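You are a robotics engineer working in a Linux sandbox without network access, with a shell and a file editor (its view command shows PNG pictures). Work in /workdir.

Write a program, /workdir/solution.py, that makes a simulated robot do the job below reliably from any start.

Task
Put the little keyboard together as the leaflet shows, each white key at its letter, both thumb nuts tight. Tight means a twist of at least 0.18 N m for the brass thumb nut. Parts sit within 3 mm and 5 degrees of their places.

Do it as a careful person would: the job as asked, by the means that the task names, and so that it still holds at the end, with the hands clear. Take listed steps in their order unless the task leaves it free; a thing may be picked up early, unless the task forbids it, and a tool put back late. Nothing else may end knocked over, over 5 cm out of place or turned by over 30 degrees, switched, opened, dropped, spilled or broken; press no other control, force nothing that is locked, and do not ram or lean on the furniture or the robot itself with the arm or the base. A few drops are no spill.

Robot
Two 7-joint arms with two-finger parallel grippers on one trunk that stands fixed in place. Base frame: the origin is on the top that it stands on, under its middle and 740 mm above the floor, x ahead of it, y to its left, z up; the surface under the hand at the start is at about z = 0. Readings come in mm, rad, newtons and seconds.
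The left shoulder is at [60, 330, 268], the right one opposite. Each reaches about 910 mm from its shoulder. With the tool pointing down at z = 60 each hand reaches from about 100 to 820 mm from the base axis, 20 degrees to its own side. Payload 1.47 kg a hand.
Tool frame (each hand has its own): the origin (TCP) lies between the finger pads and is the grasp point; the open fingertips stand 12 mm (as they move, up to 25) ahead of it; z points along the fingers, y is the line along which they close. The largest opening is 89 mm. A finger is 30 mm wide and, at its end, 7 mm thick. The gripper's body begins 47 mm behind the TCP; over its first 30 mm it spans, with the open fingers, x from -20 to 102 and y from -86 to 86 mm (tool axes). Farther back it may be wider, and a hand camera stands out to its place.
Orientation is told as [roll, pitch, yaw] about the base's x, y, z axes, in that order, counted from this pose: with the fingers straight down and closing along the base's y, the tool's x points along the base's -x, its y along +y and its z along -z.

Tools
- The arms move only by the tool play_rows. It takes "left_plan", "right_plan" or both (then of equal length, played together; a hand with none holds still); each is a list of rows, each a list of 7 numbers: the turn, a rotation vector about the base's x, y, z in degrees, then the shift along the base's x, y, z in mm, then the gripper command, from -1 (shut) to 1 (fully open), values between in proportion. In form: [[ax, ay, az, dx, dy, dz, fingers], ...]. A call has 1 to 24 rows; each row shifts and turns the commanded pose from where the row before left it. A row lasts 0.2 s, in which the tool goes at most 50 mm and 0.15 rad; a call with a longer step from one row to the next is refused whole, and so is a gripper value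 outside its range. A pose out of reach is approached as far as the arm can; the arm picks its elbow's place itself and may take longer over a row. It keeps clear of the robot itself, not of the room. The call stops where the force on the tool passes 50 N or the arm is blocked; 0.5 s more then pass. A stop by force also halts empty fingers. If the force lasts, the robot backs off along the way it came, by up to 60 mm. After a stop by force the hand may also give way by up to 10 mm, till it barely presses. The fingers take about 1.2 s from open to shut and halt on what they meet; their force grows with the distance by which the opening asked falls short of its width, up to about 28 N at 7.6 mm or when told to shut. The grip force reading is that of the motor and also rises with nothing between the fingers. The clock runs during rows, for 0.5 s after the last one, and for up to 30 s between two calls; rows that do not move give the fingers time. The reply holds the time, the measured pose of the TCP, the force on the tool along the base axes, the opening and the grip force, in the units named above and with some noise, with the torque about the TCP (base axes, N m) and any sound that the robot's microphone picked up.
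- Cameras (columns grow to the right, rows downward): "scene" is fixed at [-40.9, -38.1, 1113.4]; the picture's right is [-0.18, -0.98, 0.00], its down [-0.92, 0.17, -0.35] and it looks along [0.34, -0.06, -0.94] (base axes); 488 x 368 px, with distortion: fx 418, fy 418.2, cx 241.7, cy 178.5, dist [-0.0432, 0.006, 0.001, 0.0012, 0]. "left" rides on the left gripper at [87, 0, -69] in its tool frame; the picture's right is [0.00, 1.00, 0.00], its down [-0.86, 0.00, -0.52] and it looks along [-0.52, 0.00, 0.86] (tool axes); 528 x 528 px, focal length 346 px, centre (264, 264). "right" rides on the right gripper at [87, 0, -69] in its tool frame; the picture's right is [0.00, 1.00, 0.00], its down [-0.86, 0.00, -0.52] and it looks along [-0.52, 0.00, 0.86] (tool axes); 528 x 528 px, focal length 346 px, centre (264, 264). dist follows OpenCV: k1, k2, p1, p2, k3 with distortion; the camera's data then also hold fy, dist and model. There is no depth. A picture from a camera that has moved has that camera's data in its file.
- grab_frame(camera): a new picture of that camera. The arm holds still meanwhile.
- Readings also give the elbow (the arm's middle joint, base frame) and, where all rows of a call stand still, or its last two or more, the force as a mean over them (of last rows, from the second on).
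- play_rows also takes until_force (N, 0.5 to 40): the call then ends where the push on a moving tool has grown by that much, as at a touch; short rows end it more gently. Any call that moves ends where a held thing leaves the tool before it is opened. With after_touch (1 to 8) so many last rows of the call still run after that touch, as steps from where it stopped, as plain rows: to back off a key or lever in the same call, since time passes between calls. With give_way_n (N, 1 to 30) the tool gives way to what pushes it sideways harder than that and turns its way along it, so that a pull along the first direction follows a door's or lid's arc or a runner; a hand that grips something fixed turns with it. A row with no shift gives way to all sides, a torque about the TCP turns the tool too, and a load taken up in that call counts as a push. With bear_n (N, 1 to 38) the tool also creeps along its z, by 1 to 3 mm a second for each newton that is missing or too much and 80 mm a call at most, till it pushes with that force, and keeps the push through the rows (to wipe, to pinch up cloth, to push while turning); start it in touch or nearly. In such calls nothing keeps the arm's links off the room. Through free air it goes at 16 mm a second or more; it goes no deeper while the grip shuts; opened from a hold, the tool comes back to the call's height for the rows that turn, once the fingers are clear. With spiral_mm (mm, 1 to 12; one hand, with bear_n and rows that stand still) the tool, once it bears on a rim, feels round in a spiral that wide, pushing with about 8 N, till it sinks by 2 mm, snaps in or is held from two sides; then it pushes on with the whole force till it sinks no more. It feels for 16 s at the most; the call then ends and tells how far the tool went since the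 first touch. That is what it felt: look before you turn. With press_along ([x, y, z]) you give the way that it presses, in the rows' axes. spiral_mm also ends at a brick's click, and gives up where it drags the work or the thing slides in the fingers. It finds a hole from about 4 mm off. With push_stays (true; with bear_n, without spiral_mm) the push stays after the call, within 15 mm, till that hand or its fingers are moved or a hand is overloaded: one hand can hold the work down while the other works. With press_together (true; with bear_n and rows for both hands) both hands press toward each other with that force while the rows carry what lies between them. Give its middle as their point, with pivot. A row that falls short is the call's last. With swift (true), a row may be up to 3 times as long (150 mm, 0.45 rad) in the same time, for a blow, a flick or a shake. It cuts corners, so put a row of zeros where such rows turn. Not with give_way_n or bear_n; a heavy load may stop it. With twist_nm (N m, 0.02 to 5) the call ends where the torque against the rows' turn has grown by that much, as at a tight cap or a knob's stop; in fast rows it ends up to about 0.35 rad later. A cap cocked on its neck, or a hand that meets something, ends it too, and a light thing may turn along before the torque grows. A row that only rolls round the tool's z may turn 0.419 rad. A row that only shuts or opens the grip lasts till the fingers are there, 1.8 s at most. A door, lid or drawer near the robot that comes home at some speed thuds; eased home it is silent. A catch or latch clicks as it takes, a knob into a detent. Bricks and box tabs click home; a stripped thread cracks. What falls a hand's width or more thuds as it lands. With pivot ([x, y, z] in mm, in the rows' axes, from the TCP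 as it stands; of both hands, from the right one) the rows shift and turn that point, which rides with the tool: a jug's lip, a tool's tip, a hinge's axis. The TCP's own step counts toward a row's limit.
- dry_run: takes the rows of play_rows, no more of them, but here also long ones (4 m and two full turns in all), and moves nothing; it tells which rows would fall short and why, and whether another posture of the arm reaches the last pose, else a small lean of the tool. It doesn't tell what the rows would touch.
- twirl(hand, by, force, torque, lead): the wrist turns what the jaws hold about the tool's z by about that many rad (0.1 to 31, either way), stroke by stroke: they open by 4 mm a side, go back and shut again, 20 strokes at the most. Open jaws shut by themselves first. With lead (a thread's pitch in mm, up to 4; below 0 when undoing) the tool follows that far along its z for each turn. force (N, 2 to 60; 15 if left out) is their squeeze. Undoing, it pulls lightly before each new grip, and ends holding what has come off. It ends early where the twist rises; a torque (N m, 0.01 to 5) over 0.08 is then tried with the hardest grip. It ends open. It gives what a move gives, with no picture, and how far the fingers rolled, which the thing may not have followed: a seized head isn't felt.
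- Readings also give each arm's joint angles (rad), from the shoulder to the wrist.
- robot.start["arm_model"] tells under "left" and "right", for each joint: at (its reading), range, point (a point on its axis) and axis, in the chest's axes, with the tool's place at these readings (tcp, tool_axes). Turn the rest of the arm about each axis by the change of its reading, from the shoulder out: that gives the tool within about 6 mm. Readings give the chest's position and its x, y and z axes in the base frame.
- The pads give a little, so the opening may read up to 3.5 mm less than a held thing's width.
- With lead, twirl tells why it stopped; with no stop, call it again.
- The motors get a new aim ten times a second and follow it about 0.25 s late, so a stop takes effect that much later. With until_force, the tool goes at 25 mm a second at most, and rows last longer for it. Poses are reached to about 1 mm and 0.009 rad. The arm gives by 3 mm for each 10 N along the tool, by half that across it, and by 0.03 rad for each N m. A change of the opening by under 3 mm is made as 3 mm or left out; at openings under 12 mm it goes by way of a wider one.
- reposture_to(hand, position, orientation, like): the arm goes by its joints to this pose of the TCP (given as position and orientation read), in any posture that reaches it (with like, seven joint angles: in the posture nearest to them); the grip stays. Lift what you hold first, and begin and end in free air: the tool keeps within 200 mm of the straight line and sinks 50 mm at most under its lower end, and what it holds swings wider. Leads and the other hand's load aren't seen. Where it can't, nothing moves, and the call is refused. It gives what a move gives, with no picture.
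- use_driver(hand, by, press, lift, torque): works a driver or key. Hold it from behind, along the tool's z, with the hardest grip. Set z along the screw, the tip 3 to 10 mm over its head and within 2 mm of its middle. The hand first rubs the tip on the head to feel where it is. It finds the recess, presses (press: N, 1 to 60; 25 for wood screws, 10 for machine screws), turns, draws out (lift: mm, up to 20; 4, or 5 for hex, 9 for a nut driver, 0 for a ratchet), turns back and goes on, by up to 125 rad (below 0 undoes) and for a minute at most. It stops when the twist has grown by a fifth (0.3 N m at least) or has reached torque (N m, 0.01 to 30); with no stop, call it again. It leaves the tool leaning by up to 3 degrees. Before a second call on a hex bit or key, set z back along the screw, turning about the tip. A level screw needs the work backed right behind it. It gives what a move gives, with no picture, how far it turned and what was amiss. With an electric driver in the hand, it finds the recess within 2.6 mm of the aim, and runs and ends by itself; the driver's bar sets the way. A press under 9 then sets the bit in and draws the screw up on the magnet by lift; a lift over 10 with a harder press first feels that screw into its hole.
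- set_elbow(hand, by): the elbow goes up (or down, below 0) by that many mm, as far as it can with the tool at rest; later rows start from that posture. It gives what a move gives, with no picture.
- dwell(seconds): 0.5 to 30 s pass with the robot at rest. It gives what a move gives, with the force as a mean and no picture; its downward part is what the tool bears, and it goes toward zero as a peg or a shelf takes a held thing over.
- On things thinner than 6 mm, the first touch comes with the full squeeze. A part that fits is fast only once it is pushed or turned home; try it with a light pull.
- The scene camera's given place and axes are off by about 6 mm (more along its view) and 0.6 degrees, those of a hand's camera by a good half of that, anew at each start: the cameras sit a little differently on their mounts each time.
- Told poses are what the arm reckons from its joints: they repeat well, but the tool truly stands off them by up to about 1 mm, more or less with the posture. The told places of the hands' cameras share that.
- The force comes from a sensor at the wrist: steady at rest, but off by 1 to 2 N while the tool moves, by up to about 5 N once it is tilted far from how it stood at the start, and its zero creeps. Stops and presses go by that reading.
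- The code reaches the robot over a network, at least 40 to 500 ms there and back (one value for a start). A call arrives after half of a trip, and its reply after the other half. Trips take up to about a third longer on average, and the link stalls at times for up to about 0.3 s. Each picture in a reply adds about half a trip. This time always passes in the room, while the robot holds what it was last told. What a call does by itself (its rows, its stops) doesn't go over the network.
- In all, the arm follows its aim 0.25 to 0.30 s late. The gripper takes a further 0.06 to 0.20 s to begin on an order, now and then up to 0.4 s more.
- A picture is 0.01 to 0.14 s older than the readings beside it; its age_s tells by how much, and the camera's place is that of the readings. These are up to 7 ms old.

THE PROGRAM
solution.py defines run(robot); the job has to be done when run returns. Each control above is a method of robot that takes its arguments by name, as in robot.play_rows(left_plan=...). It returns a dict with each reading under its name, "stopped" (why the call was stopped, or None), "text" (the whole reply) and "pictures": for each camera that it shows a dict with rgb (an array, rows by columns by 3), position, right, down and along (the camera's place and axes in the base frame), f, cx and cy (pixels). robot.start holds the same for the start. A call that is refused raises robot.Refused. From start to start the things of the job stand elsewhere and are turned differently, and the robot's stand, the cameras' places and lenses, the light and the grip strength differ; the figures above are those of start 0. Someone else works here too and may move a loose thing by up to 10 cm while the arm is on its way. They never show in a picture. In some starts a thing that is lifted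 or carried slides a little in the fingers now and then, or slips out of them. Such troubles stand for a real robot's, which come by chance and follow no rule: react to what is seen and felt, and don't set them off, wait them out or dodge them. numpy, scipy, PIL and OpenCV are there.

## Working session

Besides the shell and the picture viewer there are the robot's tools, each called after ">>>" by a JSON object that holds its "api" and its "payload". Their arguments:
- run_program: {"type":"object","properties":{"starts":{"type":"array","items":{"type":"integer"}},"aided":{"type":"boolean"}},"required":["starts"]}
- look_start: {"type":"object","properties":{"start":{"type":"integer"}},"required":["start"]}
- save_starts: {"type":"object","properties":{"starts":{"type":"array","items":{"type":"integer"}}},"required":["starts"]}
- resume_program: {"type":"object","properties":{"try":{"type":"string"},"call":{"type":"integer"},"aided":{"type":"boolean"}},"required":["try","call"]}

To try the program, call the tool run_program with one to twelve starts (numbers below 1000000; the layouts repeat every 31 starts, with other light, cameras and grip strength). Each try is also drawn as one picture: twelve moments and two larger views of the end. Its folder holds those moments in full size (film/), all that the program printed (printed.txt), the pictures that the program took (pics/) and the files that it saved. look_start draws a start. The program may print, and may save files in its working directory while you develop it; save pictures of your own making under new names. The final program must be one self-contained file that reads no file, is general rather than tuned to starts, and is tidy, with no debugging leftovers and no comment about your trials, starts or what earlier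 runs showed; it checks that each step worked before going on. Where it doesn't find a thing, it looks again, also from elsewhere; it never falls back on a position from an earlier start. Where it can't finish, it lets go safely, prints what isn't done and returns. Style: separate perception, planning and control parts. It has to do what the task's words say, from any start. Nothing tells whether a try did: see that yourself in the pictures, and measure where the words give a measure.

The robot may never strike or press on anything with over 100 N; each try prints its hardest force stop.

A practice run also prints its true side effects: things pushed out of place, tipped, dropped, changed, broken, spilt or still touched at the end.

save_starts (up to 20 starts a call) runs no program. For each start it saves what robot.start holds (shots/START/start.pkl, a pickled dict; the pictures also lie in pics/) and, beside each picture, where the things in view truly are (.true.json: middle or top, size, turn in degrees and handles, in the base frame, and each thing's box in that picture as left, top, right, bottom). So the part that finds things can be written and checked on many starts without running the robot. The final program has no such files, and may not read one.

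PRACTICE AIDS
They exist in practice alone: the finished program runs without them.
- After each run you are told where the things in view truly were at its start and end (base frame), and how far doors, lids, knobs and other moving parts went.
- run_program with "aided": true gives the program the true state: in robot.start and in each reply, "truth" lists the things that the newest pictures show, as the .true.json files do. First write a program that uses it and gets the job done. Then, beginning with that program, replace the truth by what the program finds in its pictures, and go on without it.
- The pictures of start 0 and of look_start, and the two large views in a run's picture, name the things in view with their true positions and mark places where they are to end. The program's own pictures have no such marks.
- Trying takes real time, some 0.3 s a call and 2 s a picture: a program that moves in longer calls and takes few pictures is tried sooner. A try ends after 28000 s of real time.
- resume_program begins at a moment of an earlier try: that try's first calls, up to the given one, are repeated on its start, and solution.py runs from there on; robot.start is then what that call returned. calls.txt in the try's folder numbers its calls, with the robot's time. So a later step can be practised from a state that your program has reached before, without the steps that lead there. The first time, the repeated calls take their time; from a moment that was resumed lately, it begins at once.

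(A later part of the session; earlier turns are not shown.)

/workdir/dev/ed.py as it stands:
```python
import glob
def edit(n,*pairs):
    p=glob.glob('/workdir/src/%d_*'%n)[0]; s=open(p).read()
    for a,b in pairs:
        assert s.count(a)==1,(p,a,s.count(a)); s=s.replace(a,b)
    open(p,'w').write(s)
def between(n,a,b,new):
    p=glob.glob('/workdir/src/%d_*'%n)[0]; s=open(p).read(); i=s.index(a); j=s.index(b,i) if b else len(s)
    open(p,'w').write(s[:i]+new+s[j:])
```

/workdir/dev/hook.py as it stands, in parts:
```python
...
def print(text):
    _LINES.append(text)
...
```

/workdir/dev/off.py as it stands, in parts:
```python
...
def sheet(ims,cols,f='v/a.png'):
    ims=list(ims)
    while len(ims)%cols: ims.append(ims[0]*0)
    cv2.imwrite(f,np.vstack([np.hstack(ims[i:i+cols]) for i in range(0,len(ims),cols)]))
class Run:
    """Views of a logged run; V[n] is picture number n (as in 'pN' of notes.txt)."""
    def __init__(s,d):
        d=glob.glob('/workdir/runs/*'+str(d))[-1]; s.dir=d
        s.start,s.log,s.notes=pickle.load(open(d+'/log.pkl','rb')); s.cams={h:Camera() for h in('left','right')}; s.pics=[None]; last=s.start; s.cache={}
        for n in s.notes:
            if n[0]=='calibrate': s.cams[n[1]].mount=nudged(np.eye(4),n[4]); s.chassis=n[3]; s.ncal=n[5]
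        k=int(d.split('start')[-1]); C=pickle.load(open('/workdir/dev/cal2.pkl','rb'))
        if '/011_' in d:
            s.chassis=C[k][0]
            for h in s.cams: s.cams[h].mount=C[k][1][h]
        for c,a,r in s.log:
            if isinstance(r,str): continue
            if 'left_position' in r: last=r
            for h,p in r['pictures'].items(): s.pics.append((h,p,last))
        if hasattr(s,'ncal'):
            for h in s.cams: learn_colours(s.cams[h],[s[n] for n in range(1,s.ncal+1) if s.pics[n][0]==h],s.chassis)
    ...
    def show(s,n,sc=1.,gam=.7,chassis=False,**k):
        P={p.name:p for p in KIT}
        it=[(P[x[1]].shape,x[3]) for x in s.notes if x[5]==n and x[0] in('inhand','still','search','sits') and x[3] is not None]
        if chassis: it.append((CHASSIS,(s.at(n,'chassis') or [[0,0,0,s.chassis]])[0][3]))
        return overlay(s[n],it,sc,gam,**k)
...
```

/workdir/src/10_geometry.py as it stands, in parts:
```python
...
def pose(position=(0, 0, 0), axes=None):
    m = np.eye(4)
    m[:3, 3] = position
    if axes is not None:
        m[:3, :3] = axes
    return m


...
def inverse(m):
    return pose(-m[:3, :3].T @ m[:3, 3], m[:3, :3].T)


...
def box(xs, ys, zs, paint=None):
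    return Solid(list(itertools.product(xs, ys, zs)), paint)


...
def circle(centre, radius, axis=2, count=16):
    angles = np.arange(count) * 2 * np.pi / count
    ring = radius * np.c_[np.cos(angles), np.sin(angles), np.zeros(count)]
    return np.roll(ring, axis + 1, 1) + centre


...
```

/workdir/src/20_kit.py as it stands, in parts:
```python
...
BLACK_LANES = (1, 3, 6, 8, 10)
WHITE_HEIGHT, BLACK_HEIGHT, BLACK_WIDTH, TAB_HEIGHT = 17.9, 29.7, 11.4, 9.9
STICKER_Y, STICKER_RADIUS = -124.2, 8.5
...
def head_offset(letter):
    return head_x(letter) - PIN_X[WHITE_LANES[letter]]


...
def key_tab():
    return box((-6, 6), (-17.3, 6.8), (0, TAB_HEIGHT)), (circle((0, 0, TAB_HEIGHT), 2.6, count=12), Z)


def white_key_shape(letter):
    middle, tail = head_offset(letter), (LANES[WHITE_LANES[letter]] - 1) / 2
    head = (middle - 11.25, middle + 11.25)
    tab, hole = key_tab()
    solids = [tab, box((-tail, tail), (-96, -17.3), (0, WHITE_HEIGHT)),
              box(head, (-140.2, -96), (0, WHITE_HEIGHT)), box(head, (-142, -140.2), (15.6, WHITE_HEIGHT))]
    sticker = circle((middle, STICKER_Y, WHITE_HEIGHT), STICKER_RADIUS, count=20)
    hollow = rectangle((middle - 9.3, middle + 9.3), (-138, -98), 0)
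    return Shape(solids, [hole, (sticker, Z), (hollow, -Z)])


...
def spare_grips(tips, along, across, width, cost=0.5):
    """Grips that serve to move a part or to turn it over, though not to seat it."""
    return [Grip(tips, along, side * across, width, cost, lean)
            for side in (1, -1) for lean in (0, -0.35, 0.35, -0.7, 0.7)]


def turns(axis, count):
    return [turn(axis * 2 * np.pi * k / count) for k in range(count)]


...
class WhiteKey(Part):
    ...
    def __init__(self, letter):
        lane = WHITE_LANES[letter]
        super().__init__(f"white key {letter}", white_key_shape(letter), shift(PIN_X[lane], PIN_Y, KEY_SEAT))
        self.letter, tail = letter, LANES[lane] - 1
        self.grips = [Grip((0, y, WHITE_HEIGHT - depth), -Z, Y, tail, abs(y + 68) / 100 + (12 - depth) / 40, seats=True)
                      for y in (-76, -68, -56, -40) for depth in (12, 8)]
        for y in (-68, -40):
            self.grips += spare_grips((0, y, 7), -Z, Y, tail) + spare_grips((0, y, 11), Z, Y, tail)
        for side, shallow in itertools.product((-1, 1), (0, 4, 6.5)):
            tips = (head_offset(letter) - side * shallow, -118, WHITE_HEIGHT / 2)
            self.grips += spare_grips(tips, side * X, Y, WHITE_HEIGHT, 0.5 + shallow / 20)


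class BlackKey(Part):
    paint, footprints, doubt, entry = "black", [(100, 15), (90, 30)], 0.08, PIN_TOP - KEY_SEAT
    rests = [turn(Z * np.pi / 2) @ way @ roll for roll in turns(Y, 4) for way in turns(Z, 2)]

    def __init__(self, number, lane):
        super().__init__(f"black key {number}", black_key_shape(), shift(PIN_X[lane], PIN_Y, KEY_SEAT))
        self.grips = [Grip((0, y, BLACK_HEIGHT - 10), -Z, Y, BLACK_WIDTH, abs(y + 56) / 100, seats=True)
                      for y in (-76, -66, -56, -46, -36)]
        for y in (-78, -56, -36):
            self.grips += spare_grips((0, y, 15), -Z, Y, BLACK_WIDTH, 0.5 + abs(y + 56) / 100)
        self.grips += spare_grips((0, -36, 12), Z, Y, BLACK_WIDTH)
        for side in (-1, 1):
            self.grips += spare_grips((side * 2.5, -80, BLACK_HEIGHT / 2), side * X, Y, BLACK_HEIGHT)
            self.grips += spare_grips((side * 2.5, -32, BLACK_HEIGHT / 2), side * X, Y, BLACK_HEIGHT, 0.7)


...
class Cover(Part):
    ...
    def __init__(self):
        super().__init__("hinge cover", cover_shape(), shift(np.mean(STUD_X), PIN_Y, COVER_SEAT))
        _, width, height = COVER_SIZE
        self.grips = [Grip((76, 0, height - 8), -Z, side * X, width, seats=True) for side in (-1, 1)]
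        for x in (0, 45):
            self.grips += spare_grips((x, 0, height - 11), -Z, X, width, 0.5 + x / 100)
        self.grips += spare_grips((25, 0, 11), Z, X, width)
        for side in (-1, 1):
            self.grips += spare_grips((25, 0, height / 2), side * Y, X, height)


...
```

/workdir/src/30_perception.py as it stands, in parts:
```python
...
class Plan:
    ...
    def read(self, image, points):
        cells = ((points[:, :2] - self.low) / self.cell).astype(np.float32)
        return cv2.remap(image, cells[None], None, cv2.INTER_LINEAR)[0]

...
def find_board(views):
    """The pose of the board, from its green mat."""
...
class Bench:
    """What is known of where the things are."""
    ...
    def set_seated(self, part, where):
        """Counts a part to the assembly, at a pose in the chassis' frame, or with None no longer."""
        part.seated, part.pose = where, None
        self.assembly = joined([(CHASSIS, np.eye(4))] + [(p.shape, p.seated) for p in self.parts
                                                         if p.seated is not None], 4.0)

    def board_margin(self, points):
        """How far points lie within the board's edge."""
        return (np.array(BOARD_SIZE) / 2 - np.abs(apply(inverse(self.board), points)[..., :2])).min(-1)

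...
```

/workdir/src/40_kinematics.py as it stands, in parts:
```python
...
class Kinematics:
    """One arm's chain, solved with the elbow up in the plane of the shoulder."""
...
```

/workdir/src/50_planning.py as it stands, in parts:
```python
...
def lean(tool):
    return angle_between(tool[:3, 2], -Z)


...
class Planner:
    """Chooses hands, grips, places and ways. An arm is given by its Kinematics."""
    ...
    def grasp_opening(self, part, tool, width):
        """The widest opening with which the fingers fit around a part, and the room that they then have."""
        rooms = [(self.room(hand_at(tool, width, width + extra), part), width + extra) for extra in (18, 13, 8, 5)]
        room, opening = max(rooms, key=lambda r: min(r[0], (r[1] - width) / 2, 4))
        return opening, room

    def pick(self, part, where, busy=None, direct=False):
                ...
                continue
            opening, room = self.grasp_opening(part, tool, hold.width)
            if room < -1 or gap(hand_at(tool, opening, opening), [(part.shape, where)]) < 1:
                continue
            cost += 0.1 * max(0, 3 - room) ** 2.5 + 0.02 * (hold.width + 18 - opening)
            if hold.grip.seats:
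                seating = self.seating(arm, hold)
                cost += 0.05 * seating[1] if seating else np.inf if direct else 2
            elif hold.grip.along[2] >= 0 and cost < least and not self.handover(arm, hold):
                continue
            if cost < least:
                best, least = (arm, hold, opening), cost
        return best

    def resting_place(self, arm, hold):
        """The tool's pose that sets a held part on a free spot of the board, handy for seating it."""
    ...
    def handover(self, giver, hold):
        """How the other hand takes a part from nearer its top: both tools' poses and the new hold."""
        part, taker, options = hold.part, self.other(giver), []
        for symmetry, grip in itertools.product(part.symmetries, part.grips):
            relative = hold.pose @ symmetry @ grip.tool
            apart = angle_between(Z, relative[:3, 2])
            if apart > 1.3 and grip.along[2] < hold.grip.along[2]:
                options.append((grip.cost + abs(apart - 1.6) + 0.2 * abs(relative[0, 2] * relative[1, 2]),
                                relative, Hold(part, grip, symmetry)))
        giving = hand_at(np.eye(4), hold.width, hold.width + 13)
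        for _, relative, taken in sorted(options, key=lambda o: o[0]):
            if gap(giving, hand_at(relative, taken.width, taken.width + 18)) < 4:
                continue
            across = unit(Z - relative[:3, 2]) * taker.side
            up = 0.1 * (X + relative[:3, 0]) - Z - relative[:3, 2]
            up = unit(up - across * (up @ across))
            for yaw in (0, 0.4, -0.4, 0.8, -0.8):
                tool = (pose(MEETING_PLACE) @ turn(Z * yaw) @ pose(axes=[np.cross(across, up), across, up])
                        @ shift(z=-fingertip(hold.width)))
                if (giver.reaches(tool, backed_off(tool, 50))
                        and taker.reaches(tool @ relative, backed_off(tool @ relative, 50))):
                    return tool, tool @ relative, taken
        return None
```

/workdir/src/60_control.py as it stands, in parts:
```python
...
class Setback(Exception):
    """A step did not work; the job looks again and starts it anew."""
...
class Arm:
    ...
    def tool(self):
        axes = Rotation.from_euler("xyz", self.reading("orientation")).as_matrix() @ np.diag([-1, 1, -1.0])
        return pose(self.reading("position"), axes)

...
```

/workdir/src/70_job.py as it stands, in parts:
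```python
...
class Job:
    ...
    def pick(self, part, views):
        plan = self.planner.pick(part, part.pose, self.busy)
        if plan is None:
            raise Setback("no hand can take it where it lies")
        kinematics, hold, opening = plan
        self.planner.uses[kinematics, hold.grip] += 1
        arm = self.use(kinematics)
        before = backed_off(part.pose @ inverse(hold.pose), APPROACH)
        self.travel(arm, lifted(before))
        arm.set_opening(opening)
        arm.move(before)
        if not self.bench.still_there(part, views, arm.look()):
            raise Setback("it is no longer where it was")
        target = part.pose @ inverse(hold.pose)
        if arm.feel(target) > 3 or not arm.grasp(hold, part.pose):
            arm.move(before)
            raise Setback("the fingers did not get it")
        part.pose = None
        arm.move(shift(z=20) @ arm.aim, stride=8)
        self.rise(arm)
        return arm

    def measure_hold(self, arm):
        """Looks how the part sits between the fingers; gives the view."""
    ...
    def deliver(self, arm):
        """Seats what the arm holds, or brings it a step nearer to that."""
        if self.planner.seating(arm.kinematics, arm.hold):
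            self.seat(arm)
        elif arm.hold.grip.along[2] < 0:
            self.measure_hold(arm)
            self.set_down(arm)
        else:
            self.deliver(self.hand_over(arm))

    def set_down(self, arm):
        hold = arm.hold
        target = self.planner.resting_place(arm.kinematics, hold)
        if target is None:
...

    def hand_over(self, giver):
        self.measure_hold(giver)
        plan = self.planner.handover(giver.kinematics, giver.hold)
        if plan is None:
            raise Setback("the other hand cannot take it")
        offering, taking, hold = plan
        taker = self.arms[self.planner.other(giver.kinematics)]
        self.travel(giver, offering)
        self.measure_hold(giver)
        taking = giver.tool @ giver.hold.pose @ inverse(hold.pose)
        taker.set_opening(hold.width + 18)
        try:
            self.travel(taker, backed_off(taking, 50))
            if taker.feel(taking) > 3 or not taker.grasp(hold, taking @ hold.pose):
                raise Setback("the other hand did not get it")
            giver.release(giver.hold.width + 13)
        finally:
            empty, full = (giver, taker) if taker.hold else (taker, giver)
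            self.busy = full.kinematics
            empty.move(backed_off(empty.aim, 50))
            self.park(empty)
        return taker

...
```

>>> {"api": "run_program", "payload": {"starts": [1000,1009,1019,1012,1014,995,1008,1017], "aided": true}}

```text
start 1000: the program ran to its end; ended at 636 s after 394 calls; force stops 1, the hardest at 50 N; side effects: none; picture: runs/014_start1000/film.png
truly, at the start (base frame, mm): keyboard chassis middle [445.0, 50.0, 40.0], turned -90.0 degrees; low c white key middle [500.0, 389.0, 20.0], turned -88.0 degrees; d white key middle [320.0, 333.0, 20.0], turned -92.0 degrees; e white key middle [500.0, 277.0, 20.0], turned -89.0 degrees; f white key middle [253.0, 488.0, 21.0], turned -133.0 degrees; g white key middle [320.0, 277.0, 20.0], turned -88.0 degrees; a white key middle [500.0, 333.0, 20.0], turned -92.0 degrees; b white key middle [320.0, 389.0, 20.0], turned -89.0 degrees; high c white key middle [441.0, 492.0, 20.0], turned 16.0 degrees; black key middle [523.0, -169.0, 26.0], turned -85.0 degrees; black key middle [493.0, -210.0, 26.0], turned -91.0 degrees; black key middle [472.0, -265.0, 26.0], turned -87.0 degrees; black key middle [493.0, -300.0, 26.0], turned -92.0 degrees; black key middle [539.0, -375.0, 26.0], turned 21.0 degrees; pitch wheel middle [300.0, -312.0, 36.0], turned -168.0 degrees; modulation wheel middle [206.0, -106.0, 25.0], turned -176.0 degrees
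truly, at the end (base frame, mm): keyboard chassis middle [445.0, 50.0, 40.0], turned -90.0 degrees; low c white key middle [447.0, 99.0, 38.0], turned -90.0 degrees; d white key middle [447.0, 75.0, 38.0], turned -90.0 degrees; e white key middle [447.0, 52.0, 38.0], turned -90.0 degrees; f white key middle [447.0, 28.0, 38.0], turned -90.0 degrees; g white key middle [448.0, 4.0, 38.0], turned -90.0 degrees; a white key middle [447.0, -19.0, 38.0], turned -90.0 degrees; b white key middle [410.0, 242.0, 19.0], turned 14.0 degrees; high c white key middle [441.0, 492.0, 20.0], turned 16.0 degrees; black key middle [523.0, -169.0, 26.0], turned -85.0 degrees; black key middle [493.0, -210.0, 26.0], turned -91.0 degrees; black key middle [472.0, -265.0, 26.0], turned -87.0 degrees; black key middle [493.0, -300.0, 26.0], turned -92.0 degrees; black key middle [539.0, -375.0, 26.0], turned 21.0 degrees; pitch wheel middle [300.0, -312.0, 36.0], turned -168.0 degrees; modulation wheel middle [206.0, -106.0, 25.0], turned -176.0 degrees
drops {'e key C': 0.7, 'e key B': 0.3, 'k key 2': 1.0, 'h wheel': 0.1, 'e cover': 0.3, 'b nut 1': 0.7}
white key C: it left the fingers
white key D: it is no longer where it was
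white key D: the fingers did not get it
white key B: it left the fingers
white key B: no hand can take it where it lies
GAVE UP white key B
Stopped: the white key B could not be put in its place
Not in place: white key B, white key C', black key 1, black key 2, black key 3, black key 4, black key 5, pitc
calls 394 pics 128 real 1085 cpu 120

start 1009: the program ran to its end; ended at 402 s after 239 calls; force stops 0; side effects: none; picture: runs/014_start1009/film.png
truly, at the start (base frame, mm): keyboard chassis middle [445.0, -50.0, 40.0], turned -90.0 degrees; low c white key middle [500.0, 289.0, 20.0], turned -88.0 degrees; d white key middle [320.0, 233.0, 20.0], turned -92.0 degrees; e white key middle [500.0, 177.0, 20.0], turned -89.0 degrees; f white key middle [294.0, 384.0, 20.0], turned 103.0 degrees; g white key middle [320.0, 177.0, 20.0], turned -88.0 degrees; a white key middle [500.0, 233.0, 20.0], turned -92.0 degrees; b white key middle [320.0, 289.0, 20.0], turned -89.0 degrees; high c white key middle [469.0, 412.0, 18.0], turned -119.0 degrees; black key middle [493.0, -265.0, 26.0], turned -88.0 degrees; black key middle [493.0, -310.0, 26.0], turned -91.0 degrees; black key middle [527.0, -384.0, 26.0], turned 173.0 degrees; black key middle [580.0, -401.0, 26.0], turned -166.0 degrees; black key middle [451.0, -457.0, 26.0], turned -105.0 degrees; pitch wheel middle [340.0, -380.0, 36.0], turned -155.0 degrees; modulation wheel middle [408.0, -294.0, 36.0], turned -15.0 degrees
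truly, at the end (base frame, mm): keyboard chassis middle [445.0, -50.0, 40.0], turned -90.0 degrees; low c white key middle [448.0, -1.0, 38.0], turned -90.0 degrees; d white key middle [447.0, -25.0, 38.0], turned -90.0 degrees; e white key middle [447.0, -48.0, 38.0], turned -90.0 degrees; f white key middle [447.0, -73.0, 38.0], turned -90.0 degrees; g white key middle [448.0, -96.0, 38.0], turned -90.0 degrees; a white key middle [514.0, 127.0, 20.0], turned 79.0 degrees; b white key middle [321.0, 289.0, 20.0], turned -89.0 degrees; high c white key middle [469.0, 412.0, 18.0], turned -119.0 degrees; black key middle [493.0, -265.0, 26.0], turned -88.0 degrees; black key middle [493.0, -310.0, 26.0], turned -91.0 degrees; black key middle [527.0, -384.0, 26.0], turned 173.0 degrees; black key middle [580.0, -401.0, 26.0], turned -166.0 degrees; black key middle [451.0, -457.0, 26.0], turned -105.0 degrees; pitch wheel middle [340.0, -380.0, 36.0], turned -155.0 degrees; modulation wheel middle [408.0, -294.0, 36.0], turned -15.0 degrees
drops {'e key A': 0.2, " key C'": 0.5, 'k key 1': 0.8, 'h wheel': 0.9, 'e cover': 0.1, 'b nut 1': 0.3}
white key A: it left the fingers
white key A: no hand can take it where it lies
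GAVE UP white key A
Stopped: the white key A could not be put in its place
Not in place: white key A, white key B, white key C', black key 1, black key 2, black key 3, black key 4, blac
calls 239 pics 76 real 749 cpu 101

start 1019: the program ran to its end; ended at 1657 s after 1066 calls; force stops 0; side effects: none; picture: runs/014_start1019/film.png
truly, at the start (base frame, mm): keyboard chassis middle [445.0, -50.0, 40.0], turned -90.0 degrees; low c white key middle [501.0, 289.0, 20.0], turned -88.0 degrees; d white key middle [321.0, 233.0, 20.0], turned -92.0 degrees; e white key middle [501.0, 177.0, 20.0], turned -89.0 degrees; f white key middle [321.0, 345.0, 20.0], turned -91.0 degrees; g white key middle [321.0, 177.0, 20.0], turned -88.0 degrees; a white key middle [501.0, 233.0, 20.0], turned -92.0 degrees; b white key middle [321.0, 289.0, 20.0], turned -89.0 degrees; high c white key middle [465.0, 403.0, 20.0], turned -20.0 degrees; black key middle [493.0, -265.0, 26.0], turned -88.0 degrees; black key middle [493.0, -310.0, 26.0], turned -91.0 degrees; black key middle [493.0, -355.0, 26.0], turned -89.0 degrees; black key middle [493.0, -400.0, 26.0], turned -92.0 degrees; black key middle [584.0, -438.0, 26.0], turned -23.0 degrees; pitch wheel middle [420.0, -453.0, 36.0], turned -36.0 degrees; modulation wheel middle [247.0, -435.0, 36.0], turned -115.0 degrees
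truly, at the end (base frame, mm): keyboard chassis middle [445.0, -50.0, 40.0], turned -90.0 degrees; low c white key middle [447.0, -2.0, 38.0], turned -90.0 degrees; d white key middle [447.0, -25.0, 38.0], turned -90.0 degrees; e white key middle [448.0, -49.0, 38.0], turned -90.0 degrees; f white key middle [447.0, -72.0, 38.0], turned -90.0 degrees; g white key middle [447.0, -95.0, 38.0], turned -90.0 degrees; a white key middle [447.0, -120.0, 38.0], turned -90.0 degrees; b white key middle [448.0, -143.0, 38.0], turned -90.0 degrees; high c white key middle [447.0, -167.0, 38.0], turned -90.0 degrees; black key middle [502.0, -100.0, 56.0], turned 35.0 degrees; black key middle [493.0, -310.0, 26.0], turned -91.0 degrees; black key middle [493.0, -355.0, 26.0], turned -89.0 degrees; black key middle [493.0, -400.0, 26.0], turned -92.0 degrees; black key middle [584.0, -438.0, 26.0], turned -23.0 degrees; pitch wheel middle [420.0, -453.0, 36.0], turned -36.0 degrees; modulation wheel middle [247.0, -435.0, 36.0], turned -115.0 degrees
drops {'e key F': 0.1, " key C'": 0.9, 'k key 1': 0.7, 'h wheel': 0.0, 'e cover': 0.6, 'b nut 1': 0.7}
white key F: it left the fingers
white key C': it left the fingers
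black key 1: it left the fingers
black key 1: it is nowhere to be seen
GAVE UP black key 1
Stopped: the black key 1 could not be put in its place
Not in place: black key 1, black key 2, black key 3, black key 4, black key 5, pitch wheel, modulation wheel, 
calls 1066 pics 406 real 2408 cpu 370

start 1012: the program ran to its end; ended at 778 s after 509 calls; force stops 0; side effects: none; picture: runs/014_start1012/film.png
truly, at the start (base frame, mm): keyboard chassis middle [445.0, -150.0, 40.0], turned -90.0 degrees; low c white key middle [501.0, 189.0, 20.0], turned -88.0 degrees; d white key middle [336.0, 147.0, 20.0], turned 88.0 degrees; e white key middle [501.0, 77.0, 20.0], turned -89.0 degrees; f white key middle [354.0, 282.0, 20.0], turned 145.0 degrees; g white key middle [321.0, 77.0, 20.0], turned -88.0 degrees; a white key middle [501.0, 133.0, 20.0], turned -92.0 degrees; b white key middle [321.0, 189.0, 20.0], turned -89.0 degrees; high c white key middle [523.0, 272.0, 20.0], turned -100.0 degrees; black key middle [493.0, -365.0, 26.0], turned -88.0 degrees; black key middle [493.0, -410.0, 26.0], turned -91.0 degrees; black key middle [493.0, -455.0, 26.0], turned -89.0 degrees; black key middle [493.0, -500.0, 26.0], turned -92.0 degrees; pitch wheel middle [365.0, -545.0, 36.0], turned -145.0 degrees; modulation wheel middle [342.0, -477.0, 36.0], turned 59.0 degrees; hinge cover middle [196.0, 7.0, 17.0], turned 173.0 degrees
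truly, at the end (base frame, mm): keyboard chassis middle [445.0, -150.0, 40.0], turned -90.0 degrees; low c white key middle [447.0, -101.0, 38.0], turned -90.0 degrees; d white key middle [447.0, -125.0, 38.0], turned -90.0 degrees; e white key middle [447.0, -149.0, 38.0], turned -90.0 degrees; f white key middle [448.0, -172.0, 38.0], turned -90.0 degrees; g white key middle [447.0, -196.0, 38.0], turned -90.0 degrees; a white key middle [447.0, -220.0, 38.0], turned -90.0 degrees; b white key middle [447.0, -243.0, 38.0], turned -90.0 degrees; high c white key middle [447.0, -266.0, 38.0], turned -90.0 degrees; black key middle [493.0, -377.0, 24.0], turned -88.0 degrees; black key middle [471.0, -111.0, 44.0], turned -90.0 degrees; black key middle [509.0, -401.0, 17.0], turned 92.0 degrees; black key middle [493.0, -500.0, 26.0], turned -92.0 degrees; black key middle [524.0, -608.0, 15.0], turned 92.0 degrees; pitch wheel middle [365.0, -545.0, 36.0], turned -145.0 degrees; modulation wheel middle [342.0, -477.0, 36.0], turned 59.0 degrees
drops {'e key G': 0.3, " key C'": 0.8, 'k key 2': 0.2, 'h wheel': 0.1, 'e cover': 0.8, 'b nut 1': 0.6}
white key G: it left the fingers
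white key G: it is no longer where it was
white key C': it left the fingers
black key 2: it left the fingers
black key 2: no hand can take it where it lies
black key 2: the fingers did not get it
GAVE UP black key 2
Stopped: the black key 2 could not be put in its place
Not in place: black key 2, black key 3, black key 4, black key 5, pitch wheel, modulation wheel, hinge cover, 
calls 509 pics 163 real 1333 cpu 143

start 1014: the program ran to its end; ended at 1089 s after 569 calls; force stops 0; side effects: none; picture: runs/014_start1014/film.png
truly, at the start (base frame, mm): keyboard chassis middle [445.0, 150.0, 40.0], turned -90.0 degrees; low c white key middle [500.0, 489.0, 20.0], turned -88.0 degrees; d white key middle [320.0, 433.0, 20.0], turned -92.0 degrees; e white key middle [500.0, 377.0, 20.0], turned -89.0 degrees; f white key middle [241.0, 583.0, 21.0], turned -141.0 degrees; g white key middle [320.0, 377.0, 20.0], turned -88.0 degrees; a white key middle [500.0, 433.0, 20.0], turned -92.0 degrees; b white key middle [320.0, 489.0, 20.0], turned -89.0 degrees; high c white key middle [534.0, 556.0, 20.0], turned 88.0 degrees; black key middle [509.0, -58.0, 26.0], turned -88.0 degrees; black key middle [493.0, -110.0, 26.0], turned -91.0 degrees; black key middle [493.0, -155.0, 26.0], turned -89.0 degrees; black key middle [493.0, -200.0, 26.0], turned -92.0 degrees; black key middle [511.0, -285.0, 26.0], turned 153.0 degrees; pitch wheel middle [334.0, -215.0, 36.0], turned -38.0 degrees; modulation wheel middle [233.0, -65.0, 36.0], turned -110.0 degrees
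truly, at the end (base frame, mm): keyboard chassis middle [445.0, 150.0, 40.0], turned -90.0 degrees; low c white key middle [447.0, 199.0, 38.0], turned -90.0 degrees; d white key middle [447.0, 175.0, 38.0], turned -90.0 degrees; e white key middle [448.0, 152.0, 38.0], turned -90.0 degrees; f white key middle [447.0, 128.0, 38.0], turned -90.0 degrees; g white key middle [447.0, 105.0, 38.0], turned -90.0 degrees; a white key middle [447.0, 80.0, 38.0], turned -90.0 degrees; b white key middle [447.0, 57.0, 38.0], turned -90.0 degrees; high c white key middle [448.0, 33.0, 38.0], turned -90.0 degrees; black key middle [510.0, -32.0, 17.0], turned 86.0 degrees; black key middle [472.0, 93.0, 44.0], turned -90.0 degrees; black key middle [470.0, 120.0, 44.0], turned -90.0 degrees; black key middle [471.0, 161.0, 44.0], turned -90.0 degrees; black key middle [471.0, 189.0, 44.0], turned -90.0 degrees; pitch wheel middle [334.0, -215.0, 36.0], turned -38.0 degrees; modulation wheel middle [233.0, -65.0, 36.0], turned -110.0 degrees
drops {'e key F': 0.3, 'e key G': 0.5, 'k key 5': 0.0, 'n wheel': 0.2, 'e cover': 0.0, 'b nut 1': 0.3}
white key F: it left the fingers
white key G: it left the fingers
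black key 5: it left the fingers
black key 5: no hand can take it where it lies
GAVE UP black key 5
Stopped: the black key 5 could not be put in its place
Not in place: black key 5, pitch wheel, modulation wheel, hinge cover, thumb nut 1, thumb nut 2
calls 569 pics 185 real 1750 cpu 143

start 995: the program ran to its end; ended at 854 s after 489 calls; force stops 0; side effects: none; picture: runs/014_start995/film.png
truly, at the start (base frame, mm): keyboard chassis middle [445.0, -150.0, 40.0], turned -90.0 degrees; low c white key middle [500.0, 189.0, 20.0], turned -88.0 degrees; d white key middle [320.0, 133.0, 20.0], turned -92.0 degrees; e white key middle [500.0, 77.0, 20.0], turned -89.0 degrees; f white key middle [315.0, 261.0, 20.0], turned -91.0 degrees; g white key middle [320.0, 77.0, 20.0], turned -88.0 degrees; a white key middle [500.0, 133.0, 20.0], turned -92.0 degrees; b white key middle [320.0, 189.0, 20.0], turned -89.0 degrees; high c white key middle [500.0, 245.0, 20.0], turned -91.0 degrees; black key middle [493.0, -365.0, 26.0], turned -88.0 degrees; black key middle [493.0, -410.0, 26.0], turned -91.0 degrees; black key middle [493.0, -455.0, 26.0], turned -89.0 degrees; black key middle [493.0, -500.0, 26.0], turned -92.0 degrees; black key middle [499.0, -605.0, 26.0], turned 176.0 degrees; pitch wheel middle [304.0, -382.0, 36.0], turned 92.0 degrees; modulation wheel middle [401.0, -536.0, 36.0], turned 73.0 degrees
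truly, at the end (base frame, mm): keyboard chassis middle [445.0, -150.0, 40.0], turned -90.0 degrees; low c white key middle [447.0, -102.0, 38.0], turned -90.0 degrees; d white key middle [447.0, -125.0, 38.0], turned -90.0 degrees; e white key middle [447.0, -148.0, 38.0], turned -90.0 degrees; f white key middle [447.0, -172.0, 38.0], turned -90.0 degrees; g white key middle [448.0, -196.0, 38.0], turned -90.0 degrees; a white key middle [447.0, -220.0, 38.0], turned -90.0 degrees; b white key middle [447.0, -243.0, 38.0], turned -90.0 degrees; high c white key middle [447.0, -267.0, 38.0], turned -90.0 degrees; black key middle [493.0, -386.0, 17.0], turned 95.0 degrees; black key middle [493.0, -410.0, 26.0], turned -91.0 degrees; black key middle [493.0, -455.0, 26.0], turned -89.0 degrees; black key middle [493.0, -500.0, 26.0], turned -92.0 degrees; black key middle [535.0, -352.0, 17.0], turned 88.0 degrees; pitch wheel middle [304.0, -382.0, 36.0], turned 92.0 degrees; modulation wheel middle [401.0, -536.0, 36.0], turned 73.0 degrees
drops {'e key F': 0.4, " key C'": 0.3, 'k key 1': 0.5, 'n wheel': 0.3, 'e cover': 1.0, 'b nut 1': 0.9}
white key F: it left the fingers
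white key C': it left the fingers
white key C': it does not go into its seat
black key 1: it left the fingers
black key 1: no hand can take it where it lies
GAVE UP black key 1
Stopped: the black key 1 could not be put in its place
Not in place: black key 1, black key 2, black key 3, black key 4, black key 5, pitch wheel, modulation wheel, 
calls 489 pics 149 real 1516 cpu 107

start 1008: the program ran to its end; ended at 1518 s after 935 calls; force stops 0; side effects: none; picture: runs/014_start1008/film.png
truly, at the start (base frame, mm): keyboard chassis middle [445.0, 100.0, 40.0], turned -90.0 degrees; low c white key middle [500.0, 439.0, 20.0], turned -88.0 degrees; d white key middle [320.0, 383.0, 20.0], turned -92.0 degrees; e white key middle [500.0, 327.0, 20.0], turned -89.0 degrees; f white key middle [374.0, 540.0, 20.0], turned 20.0 degrees; g white key middle [320.0, 327.0, 20.0], turned -88.0 degrees; a white key middle [500.0, 383.0, 20.0], turned -92.0 degrees; b white key middle [320.0, 439.0, 20.0], turned -89.0 degrees; high c white key middle [507.0, 536.0, 20.0], turned 45.0 degrees; black key middle [504.0, -109.0, 26.0], turned 80.0 degrees; black key middle [493.0, -160.0, 26.0], turned -91.0 degrees; black key middle [493.0, -205.0, 26.0], turned -89.0 degrees; black key middle [571.0, -256.0, 26.0], turned 105.0 degrees; black key middle [560.0, -348.0, 26.0], turned -158.0 degrees; pitch wheel middle [190.0, -60.0, 25.0], turned 107.0 degrees; modulation wheel middle [317.0, -305.0, 36.0], turned 107.0 degrees
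truly, at the end (base frame, mm): keyboard chassis middle [445.0, 100.0, 40.0], turned -90.0 degrees; low c white key middle [448.0, 149.0, 38.0], turned -90.0 degrees; d white key middle [448.0, 125.0, 38.0], turned -90.0 degrees; e white key middle [447.0, 102.0, 38.0], turned -90.0 degrees; f white key middle [447.0, 78.0, 38.0], turned -90.0 degrees; g white key middle [447.0, 54.0, 38.0], turned -90.0 degrees; a white key middle [447.0, 30.0, 38.0], turned -90.0 degrees; b white key middle [448.0, 7.0, 38.0], turned -90.0 degrees; high c white key middle [447.0, -16.0, 38.0], turned -90.0 degrees; black key middle [493.0, -160.0, 26.0], turned -91.0 degrees; black key middle [495.0, 10.0, 56.0], turned 7.0 degrees; black key middle [571.0, -256.0, 26.0], turned 105.0 degrees; black key middle [472.0, 140.0, 44.0], turned -90.0 degrees; pitch wheel middle [190.0, -60.0, 25.0], turned 107.0 degrees; modulation wheel middle [317.0, -305.0, 36.0], turned 107.0 degrees; hinge cover middle [196.0, 125.0, 17.0], turned 47.0 degrees
drops {'e key C': 0.9, 'e key D': 0.4, 'k key 2': 0.7, 'n wheel': 0.2, 'e cover': 1.0, 'b nut 1': 0.9}
white key C: it left the fingers
white key D: it left the fingers
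black key 2: it left the fingers
black key 2: it is nowhere to be seen
GAVE UP black key 2
Stopped: the black key 2 could not be put in its place
Not in place: black key 2, black key 3, black key 4, black key 5, pitch wheel, modulation wheel, hinge cover, 
calls 935 pics 373 real 2168 cpu 286

start 1017: the program ran to its end; ended at 1234 s after 608 calls; force stops 0; side effects: none; picture: runs/014_start1017/film.png
truly, at the start (base frame, mm): keyboard chassis middle [480.0, -157.0, 40.0], turned 85.0 degrees; low c white key middle [501.0, 189.0, 20.0], turned -88.0 degrees; d white key middle [321.0, 133.0, 20.0], turned -92.0 degrees; e white key middle [501.0, 77.0, 20.0], turned -89.0 degrees; f white key middle [332.0, 289.0, 20.0], turned 117.0 degrees; g white key middle [321.0, 77.0, 20.0], turned -88.0 degrees; a white key middle [501.0, 133.0, 20.0], turned -92.0 degrees; b white key middle [321.0, 189.0, 20.0], turned -89.0 degrees; high c white key middle [492.0, 294.0, 20.0], turned -151.0 degrees; black key middle [493.0, -365.0, 26.0], turned -88.0 degrees; black key middle [493.0, -410.0, 26.0], turned -91.0 degrees; black key middle [493.0, -455.0, 26.0], turned -89.0 degrees; black key middle [493.0, -500.0, 26.0], turned -92.0 degrees; black key middle [546.0, -532.0, 26.0], turned -87.0 degrees; pitch wheel middle [362.0, -595.0, 36.0], turned -94.0 degrees; modulation wheel middle [280.0, -550.0, 36.0], turned -173.0 degrees
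truly, at the end (base frame, mm): keyboard chassis middle [480.0, -157.0, 40.0], turned 85.0 degrees; low c white key middle [473.0, -205.0, 38.0], turned 85.0 degrees; d white key middle [474.0, -182.0, 38.0], turned 85.0 degrees; e white key middle [478.0, -159.0, 38.0], turned 85.0 degrees; f white key middle [479.0, -135.0, 38.0], turned 85.0 degrees; g white key middle [480.0, -112.0, 38.0], turned 85.0 degrees; a white key middle [482.0, -88.0, 38.0], turned 85.0 degrees; b white key middle [485.0, -65.0, 38.0], turned 85.0 degrees; high c white key middle [487.0, -42.0, 38.0], turned 86.0 degrees; black key middle [453.0, -166.0, 44.0], turned 85.0 degrees; black key middle [450.0, -194.0, 44.0], turned 85.0 degrees; black key middle [460.0, -71.0, 44.0], turned 85.0 degrees; black key middle [458.0, -98.0, 44.0], turned 85.0 degrees; black key middle [456.0, -124.0, 44.0], turned 85.0 degrees; pitch wheel middle [509.0, -291.0, 53.0], turned -95.0 degrees; modulation wheel middle [512.0, -256.0, 53.0], turned -95.0 degrees
drops {'e key D': 0.3, " key C'": 0.7, 'k key 4': 0.3, 'n wheel': 0.3, 'e cover': 0.4, 'b nut 1': 0.5}
white key D: it left the fingers
white key C': it left the fingers
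black key 4: it left the fingers
modulation wheel: it left the fingers
hinge cover: it left the fingers
thumb nut 1: it left the fingers
Not in place: thumb nut 2
calls 608 pics 167 real 2265 cpu 151
```

```bash
cd /workdir; cat >> dev/off.py <<'EOF'
def _bench(R,n):
    """Bench and planner as they stood after picture n."""
    b=Bench(); b.chassis=R.chassis; b.board=find_board([R[m] for m in range(1,R.ncal+1) if R[m].eye[2]>380]); P={p.name:p for p in b.parts}
    for x in R.notes:
        if x[5]>n: break
        if x[0] in('search','still'): P[x[1]].pose=P[x[1]].last_seen=x[3] if x[2]>.5 else None
        if x[0]=='sits' and x[2]>.5: P[x[1]].seated=P[x[1]].seat; P[x[1]].pose=None
    for p in b.parts:
        if p.seated is not None: q=p
    if any(p.seated is not None for p in b.parts): b.set_seated(q,q.seat)
    b.by=P
    return b,Planner(b,[Kinematics(R.start,h) for h in('left','right')])
Run.bench=_bench
EOF
cat > /tmp/t.py <<'EOF'
exec(open('dev/off.py').read())
ims=[]
for s in (1000,1009,1012,1014,995,1019):
    R=Run('start%d'%s); L=open(R.dir+'/notes.txt').read().split('\n')
    if s!=1019:
        i=[k for k,l in enumerate(L) if 'no hand' in l][0]; print(s,L[i-1]); n=int(L[i-1].split()[1][1:])
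    else:
        n=[x for x in R.notes if x[0]=='DROP'][-1][5]+2; print(s,n)
    ims.append(R.show(n,.8,mask=False))
sheet(ims,3)
EOF
python3 /tmp/t.py
```

```text
1000   #356 p111 search white key B 0.83 [409.6, 242.5, 19.5] yaw -3.9 tilt 88.1
1009   #199 p59 search white key A 0.92 [513.3, 126.8, 21.4] yaw 78.6 tilt 179.3
1012   #410 p128 search black key 2 0.76 [493.0, -378.2, 23.7] yaw -87.2 tilt 57.8
1014   #529 p168 search black key 5 0.85 [509.8, -32.3, 17.4] yaw 102.0 tilt 91.0
995   #449 p132 search black key 1 0.75 [493.0, -386.1, 18.8] yaw -82.7 tilt 82.1
1019 109
```

View /workdir/v/a.png

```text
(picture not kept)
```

```bash
cd /workdir; cat > /tmp/e.py <<'EOF'
import sys; sys.path.insert(0,'/workdir/dev')
from ed import *
edit(20,('''def turns(axis, count):''','''def tab_grips():
    """Grips on a key's tab, for when nothing else of it is free."""
    return [grip for side in (-1, 1)
            for grip in spare_grips((side * 2.5, 0, TAB_HEIGHT / 2), side * X, Y, TAB_HEIGHT, 1.5)
            + spare_grips((0, 0, TAB_HEIGHT / 2 + side * 2.5), side * Z, Y, TAB_WIDTH, 1.5)]


def turns(axis, count):'''),
('WHITE_HEIGHT, BLACK_HEIGHT, BLACK_WIDTH, TAB_HEIGHT = 17.9, 29.7, 11.4, 9.9','WHITE_HEIGHT, HEAD_WIDTH, BLACK_HEIGHT, BLACK_WIDTH, TAB_HEIGHT, TAB_WIDTH = 17.9, 22.5, 29.7, 11.4, 9.9, 12.0'),
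('''    return box((-6, 6), (-17.3, 6.8), (0, TAB_HEIGHT)), (circle((0, 0, TAB_HEIGHT), 2.6, count=12), Z)''',
'''    hole = circle((0, 0, TAB_HEIGHT), 2.6, count=12)
    return box((-TAB_WIDTH / 2, TAB_WIDTH / 2), (-17.3, 6.8), (0, TAB_HEIGHT)), (hole, Z)'''),
('head = (middle - 11.25, middle + 11.25)','head = (middle - HEAD_WIDTH / 2, middle + HEAD_WIDTH / 2)'),
('''            self.grips += spare_grips(tips, side * X, Y, WHITE_HEIGHT, 0.5 + shallow / 20)
''','''            self.grips += spare_grips(tips, side * X, Y, WHITE_HEIGHT, 0.5 + shallow / 20)
        for side in (-1, 1):
            self.grips += spare_grips((side * 2.5, -34, WHITE_HEIGHT / 2), side * X, Y, WHITE_HEIGHT, 1.0)
            self.grips += spare_grips((head_offset(letter), -122, 9 + side * 2), side * Z, Y, HEAD_WIDTH, 1.0)
        self.grips += tab_grips()
'''),
('''        self.grips += spare_grips((0, -36, 12), Z, Y, BLACK_WIDTH)
''','''        self.grips += spare_grips((0, -36, 12), Z, Y, BLACK_WIDTH) + tab_grips()
'''),
('''        for x in (0, 45):
''','''        for x in (0, 45, 80):
'''))
edit(50,('''            elif hold.grip.along[2] >= 0 and cost < least and not self.handover(arm, hold):
                continue
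''','''            elif hold.grip.along[2] >= 0 and cost < least and not self.handover(arm, hold):
                cost += 3
'''))
edit(70,('''        elif arm.hold.grip.along[2] < 0:
            self.measure_hold(arm)
            self.set_down(arm)
        else:
            self.deliver(self.hand_over(arm))
''','''            return
        self.measure_hold(arm)
        plan = arm.hold.grip.along[2] >= 0 and self.planner.handover(arm.kinematics, arm.hold)
        if plan:
            self.deliver(self.hand_over(arm, *plan))
        else:
            self.set_down(arm)
'''),
('''    def hand_over(self, giver):
        self.measure_hold(giver)
        plan = self.planner.handover(giver.kinematics, giver.hold)
        if plan is None:
            raise Setback("the other hand cannot take it")
        offering, taking, hold = plan
''','''    def hand_over(self, giver, offering, hold):
        """Holds a part out at a pose and has the other hand take a new hold of it; gives that arm."""
'''),
('''        if plan is None:
            raise Setback("no hand''','''        if plan is None:
            self.bench.swap_twins(part)
            raise Setback("no hand'''))
edit(50,("nearer its top: both tools' poses and the new hold","nearer its top: the giving tool's pose and the new hold, or None"),
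('return tool, tool @ relative, taken','return tool, taken'))
edit(30,('''    def board_margin(self, points):''','''    def swap_twins(self, part):
        """Lets each loose part that is just like this one stand for the next."""
        twins = [p for p in self.parts if p.seated is None and (p.paint, p.letter) == (part.paint, part.letter)]
        for twin, place in zip(twins, [(p.pose, p.last_seen) for p in twins[1:] + twins[:1]]):
            twin.pose, twin.last_seen = place

    def board_margin(self, points):'''))
EOF
python3 /tmp/e.py; cat > dev/t16.py <<'EOF'
exec(open('dev/off.py').read())
for s,n,name in ((1000,111,'white key B'),(1009,59,'white key A'),(1012,128,'black key 2'),(1014,168,'black key 5'),(995,132,'black key 1')):
    R=Run('start%d'%s); b,P=R.bench(n); p=b.by[name]; t=time.time(); r=P.pick(p,p.pose)
    if r:
        a,h,o=r; T=p.pose@inverse(h.pose); ho=h.grip.along[2]>=0 and P.handover(a,h)
        print(s,h.grip.tool[:3,3].round(),h.grip.along,h.width,o,'lean %.2f room %.1f'%(lean(T),P.grasp_opening(p,T,h.width)[1]),'handover',ho and (ho[1].grip.seats,ho[1].grip.tool[:3,3].round()),'rest',P.resting_place(a,h) is not None,round(time.time()-t,1))
    else: print(s,None,round(time.time()-t,1))
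EOF
python3 dev/t16.py
```

```text
1000 [ 22. -34.   9.] [-1. -0. -0.] 17.9 25.9 lean 0.11 room 5.6 handover (False, array([  0., -68.,  32.])) rest True 1.2
1009 [  0.   0. -17.] [0. 0. 1.] 12.0 30.0 lean 0.01 room 11.8 handover (False, array([ -27., -118.,    9.])) rest True 1.0
1012 None 0.6
1014 [22.  0.  5.] [-1. -0. -0.] 9.9 17.9 lean 0.02 room 3.8 handover (False, array([  0., -78.,  40.])) rest True 1.2
995 None 0.2
```

```bash
cd /workdir; grep -A12 "DROP black" runs/014_start1019/notes.txt | cut -c1-120;  grep -A12 "DROP black" runs/014_start1008/notes.txt | cut -c1-120
```

```text
  #361 p107 DROP black key 1 0.71 [493.0, -85.1, 115.0] yaw -89.0 tilt 0.1
black key 1: it left the fingers
  #369 p109 search black key 1 0.38 [494.3, -83.4, 66.0] yaw -90.0 tilt 1.7
  #373 p111 search black key 1 0.37 [354.8, -308.5, 22.5] yaw 180.0 tilt 3.9
  #377 p113 chassis  0.79 [443.9, -49.4, 11.3] yaw -89.7 tilt 0.0
  #396 p121 search black key 1 0.49 [352.5, -309.2, 28.3] yaw -179.1 tilt 179.1
  #396 p121 search black key 1 0.58 [510.8, 38.6, 49.7] yaw 151.9 tilt 75.9
  #400 p123 search black key 1 0.17 [506.9, 38.6, 47.3] yaw 165.4 tilt 72.9
  #405 p125 chassis  0.79 [443.8, -49.6, 11.3] yaw -89.7 tilt 0.0
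  #422 p132 search black key 1 0.40 [348.7, -312.9, 24.0] yaw -179.8 tilt 172.3
  #422 p132 search black key 1 0.61 [509.3, 39.7, 53.1] yaw 72.0 tilt 91.2
  #426 p134 search black key 1 0.36 [507.7, 41.7, 54.4] yaw 150.7 tilt 82.4
  #431 p136 chassis  0.76 [443.9, -49.3, 11.2] yaw -89.7 tilt 0.0
  #314 p94 DROP black key 2 0.74 [498.6, 23.8, 114.6] yaw -89.9 tilt 0.1
black key 2: it left the fingers
  #322 p96 search black key 2 0.47 [498.4, 26.1, 59.8] yaw -93.9 tilt 17.2
  #327 p98 search black key 2 0.37 [391.0, -144.7, 24.1] yaw 180.0 tilt 175.0
  #331 p100 chassis  0.77 [445.0, 100.4, 11.4] yaw -90.1 tilt 0.0
  #349 p108 search black key 2 0.58 [354.5, -156.2, 28.5] yaw -179.4 tilt 178.8
  #353 p110 search black key 2 0.29 [388.0, -156.8, 26.9] yaw -0.2 tilt 165.3
  #357 p112 chassis  0.78 [445.0, 100.3, 11.3] yaw -90.1 tilt 0.0
  #373 p119 search black key 2 0.43 [388.4, -143.8, 27.7] yaw -179.8 tilt 168.8
  #373 p119 search black key 2 0.56 [510.1, 188.3, 55.4] yaw 30.4 tilt 97.4
  #377 p121 search black key 2 0.23 [507.2, 186.6, 53.5] yaw 29.1 tilt 93.2
  #381 p123 chassis  0.78 [444.9, 100.6, 11.3] yaw -90.1 tilt 0.0
  #399 p131 search black key 2 0.47 [355.1, -155.4, 26.7] yaw 3.5 tilt 168.8
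```

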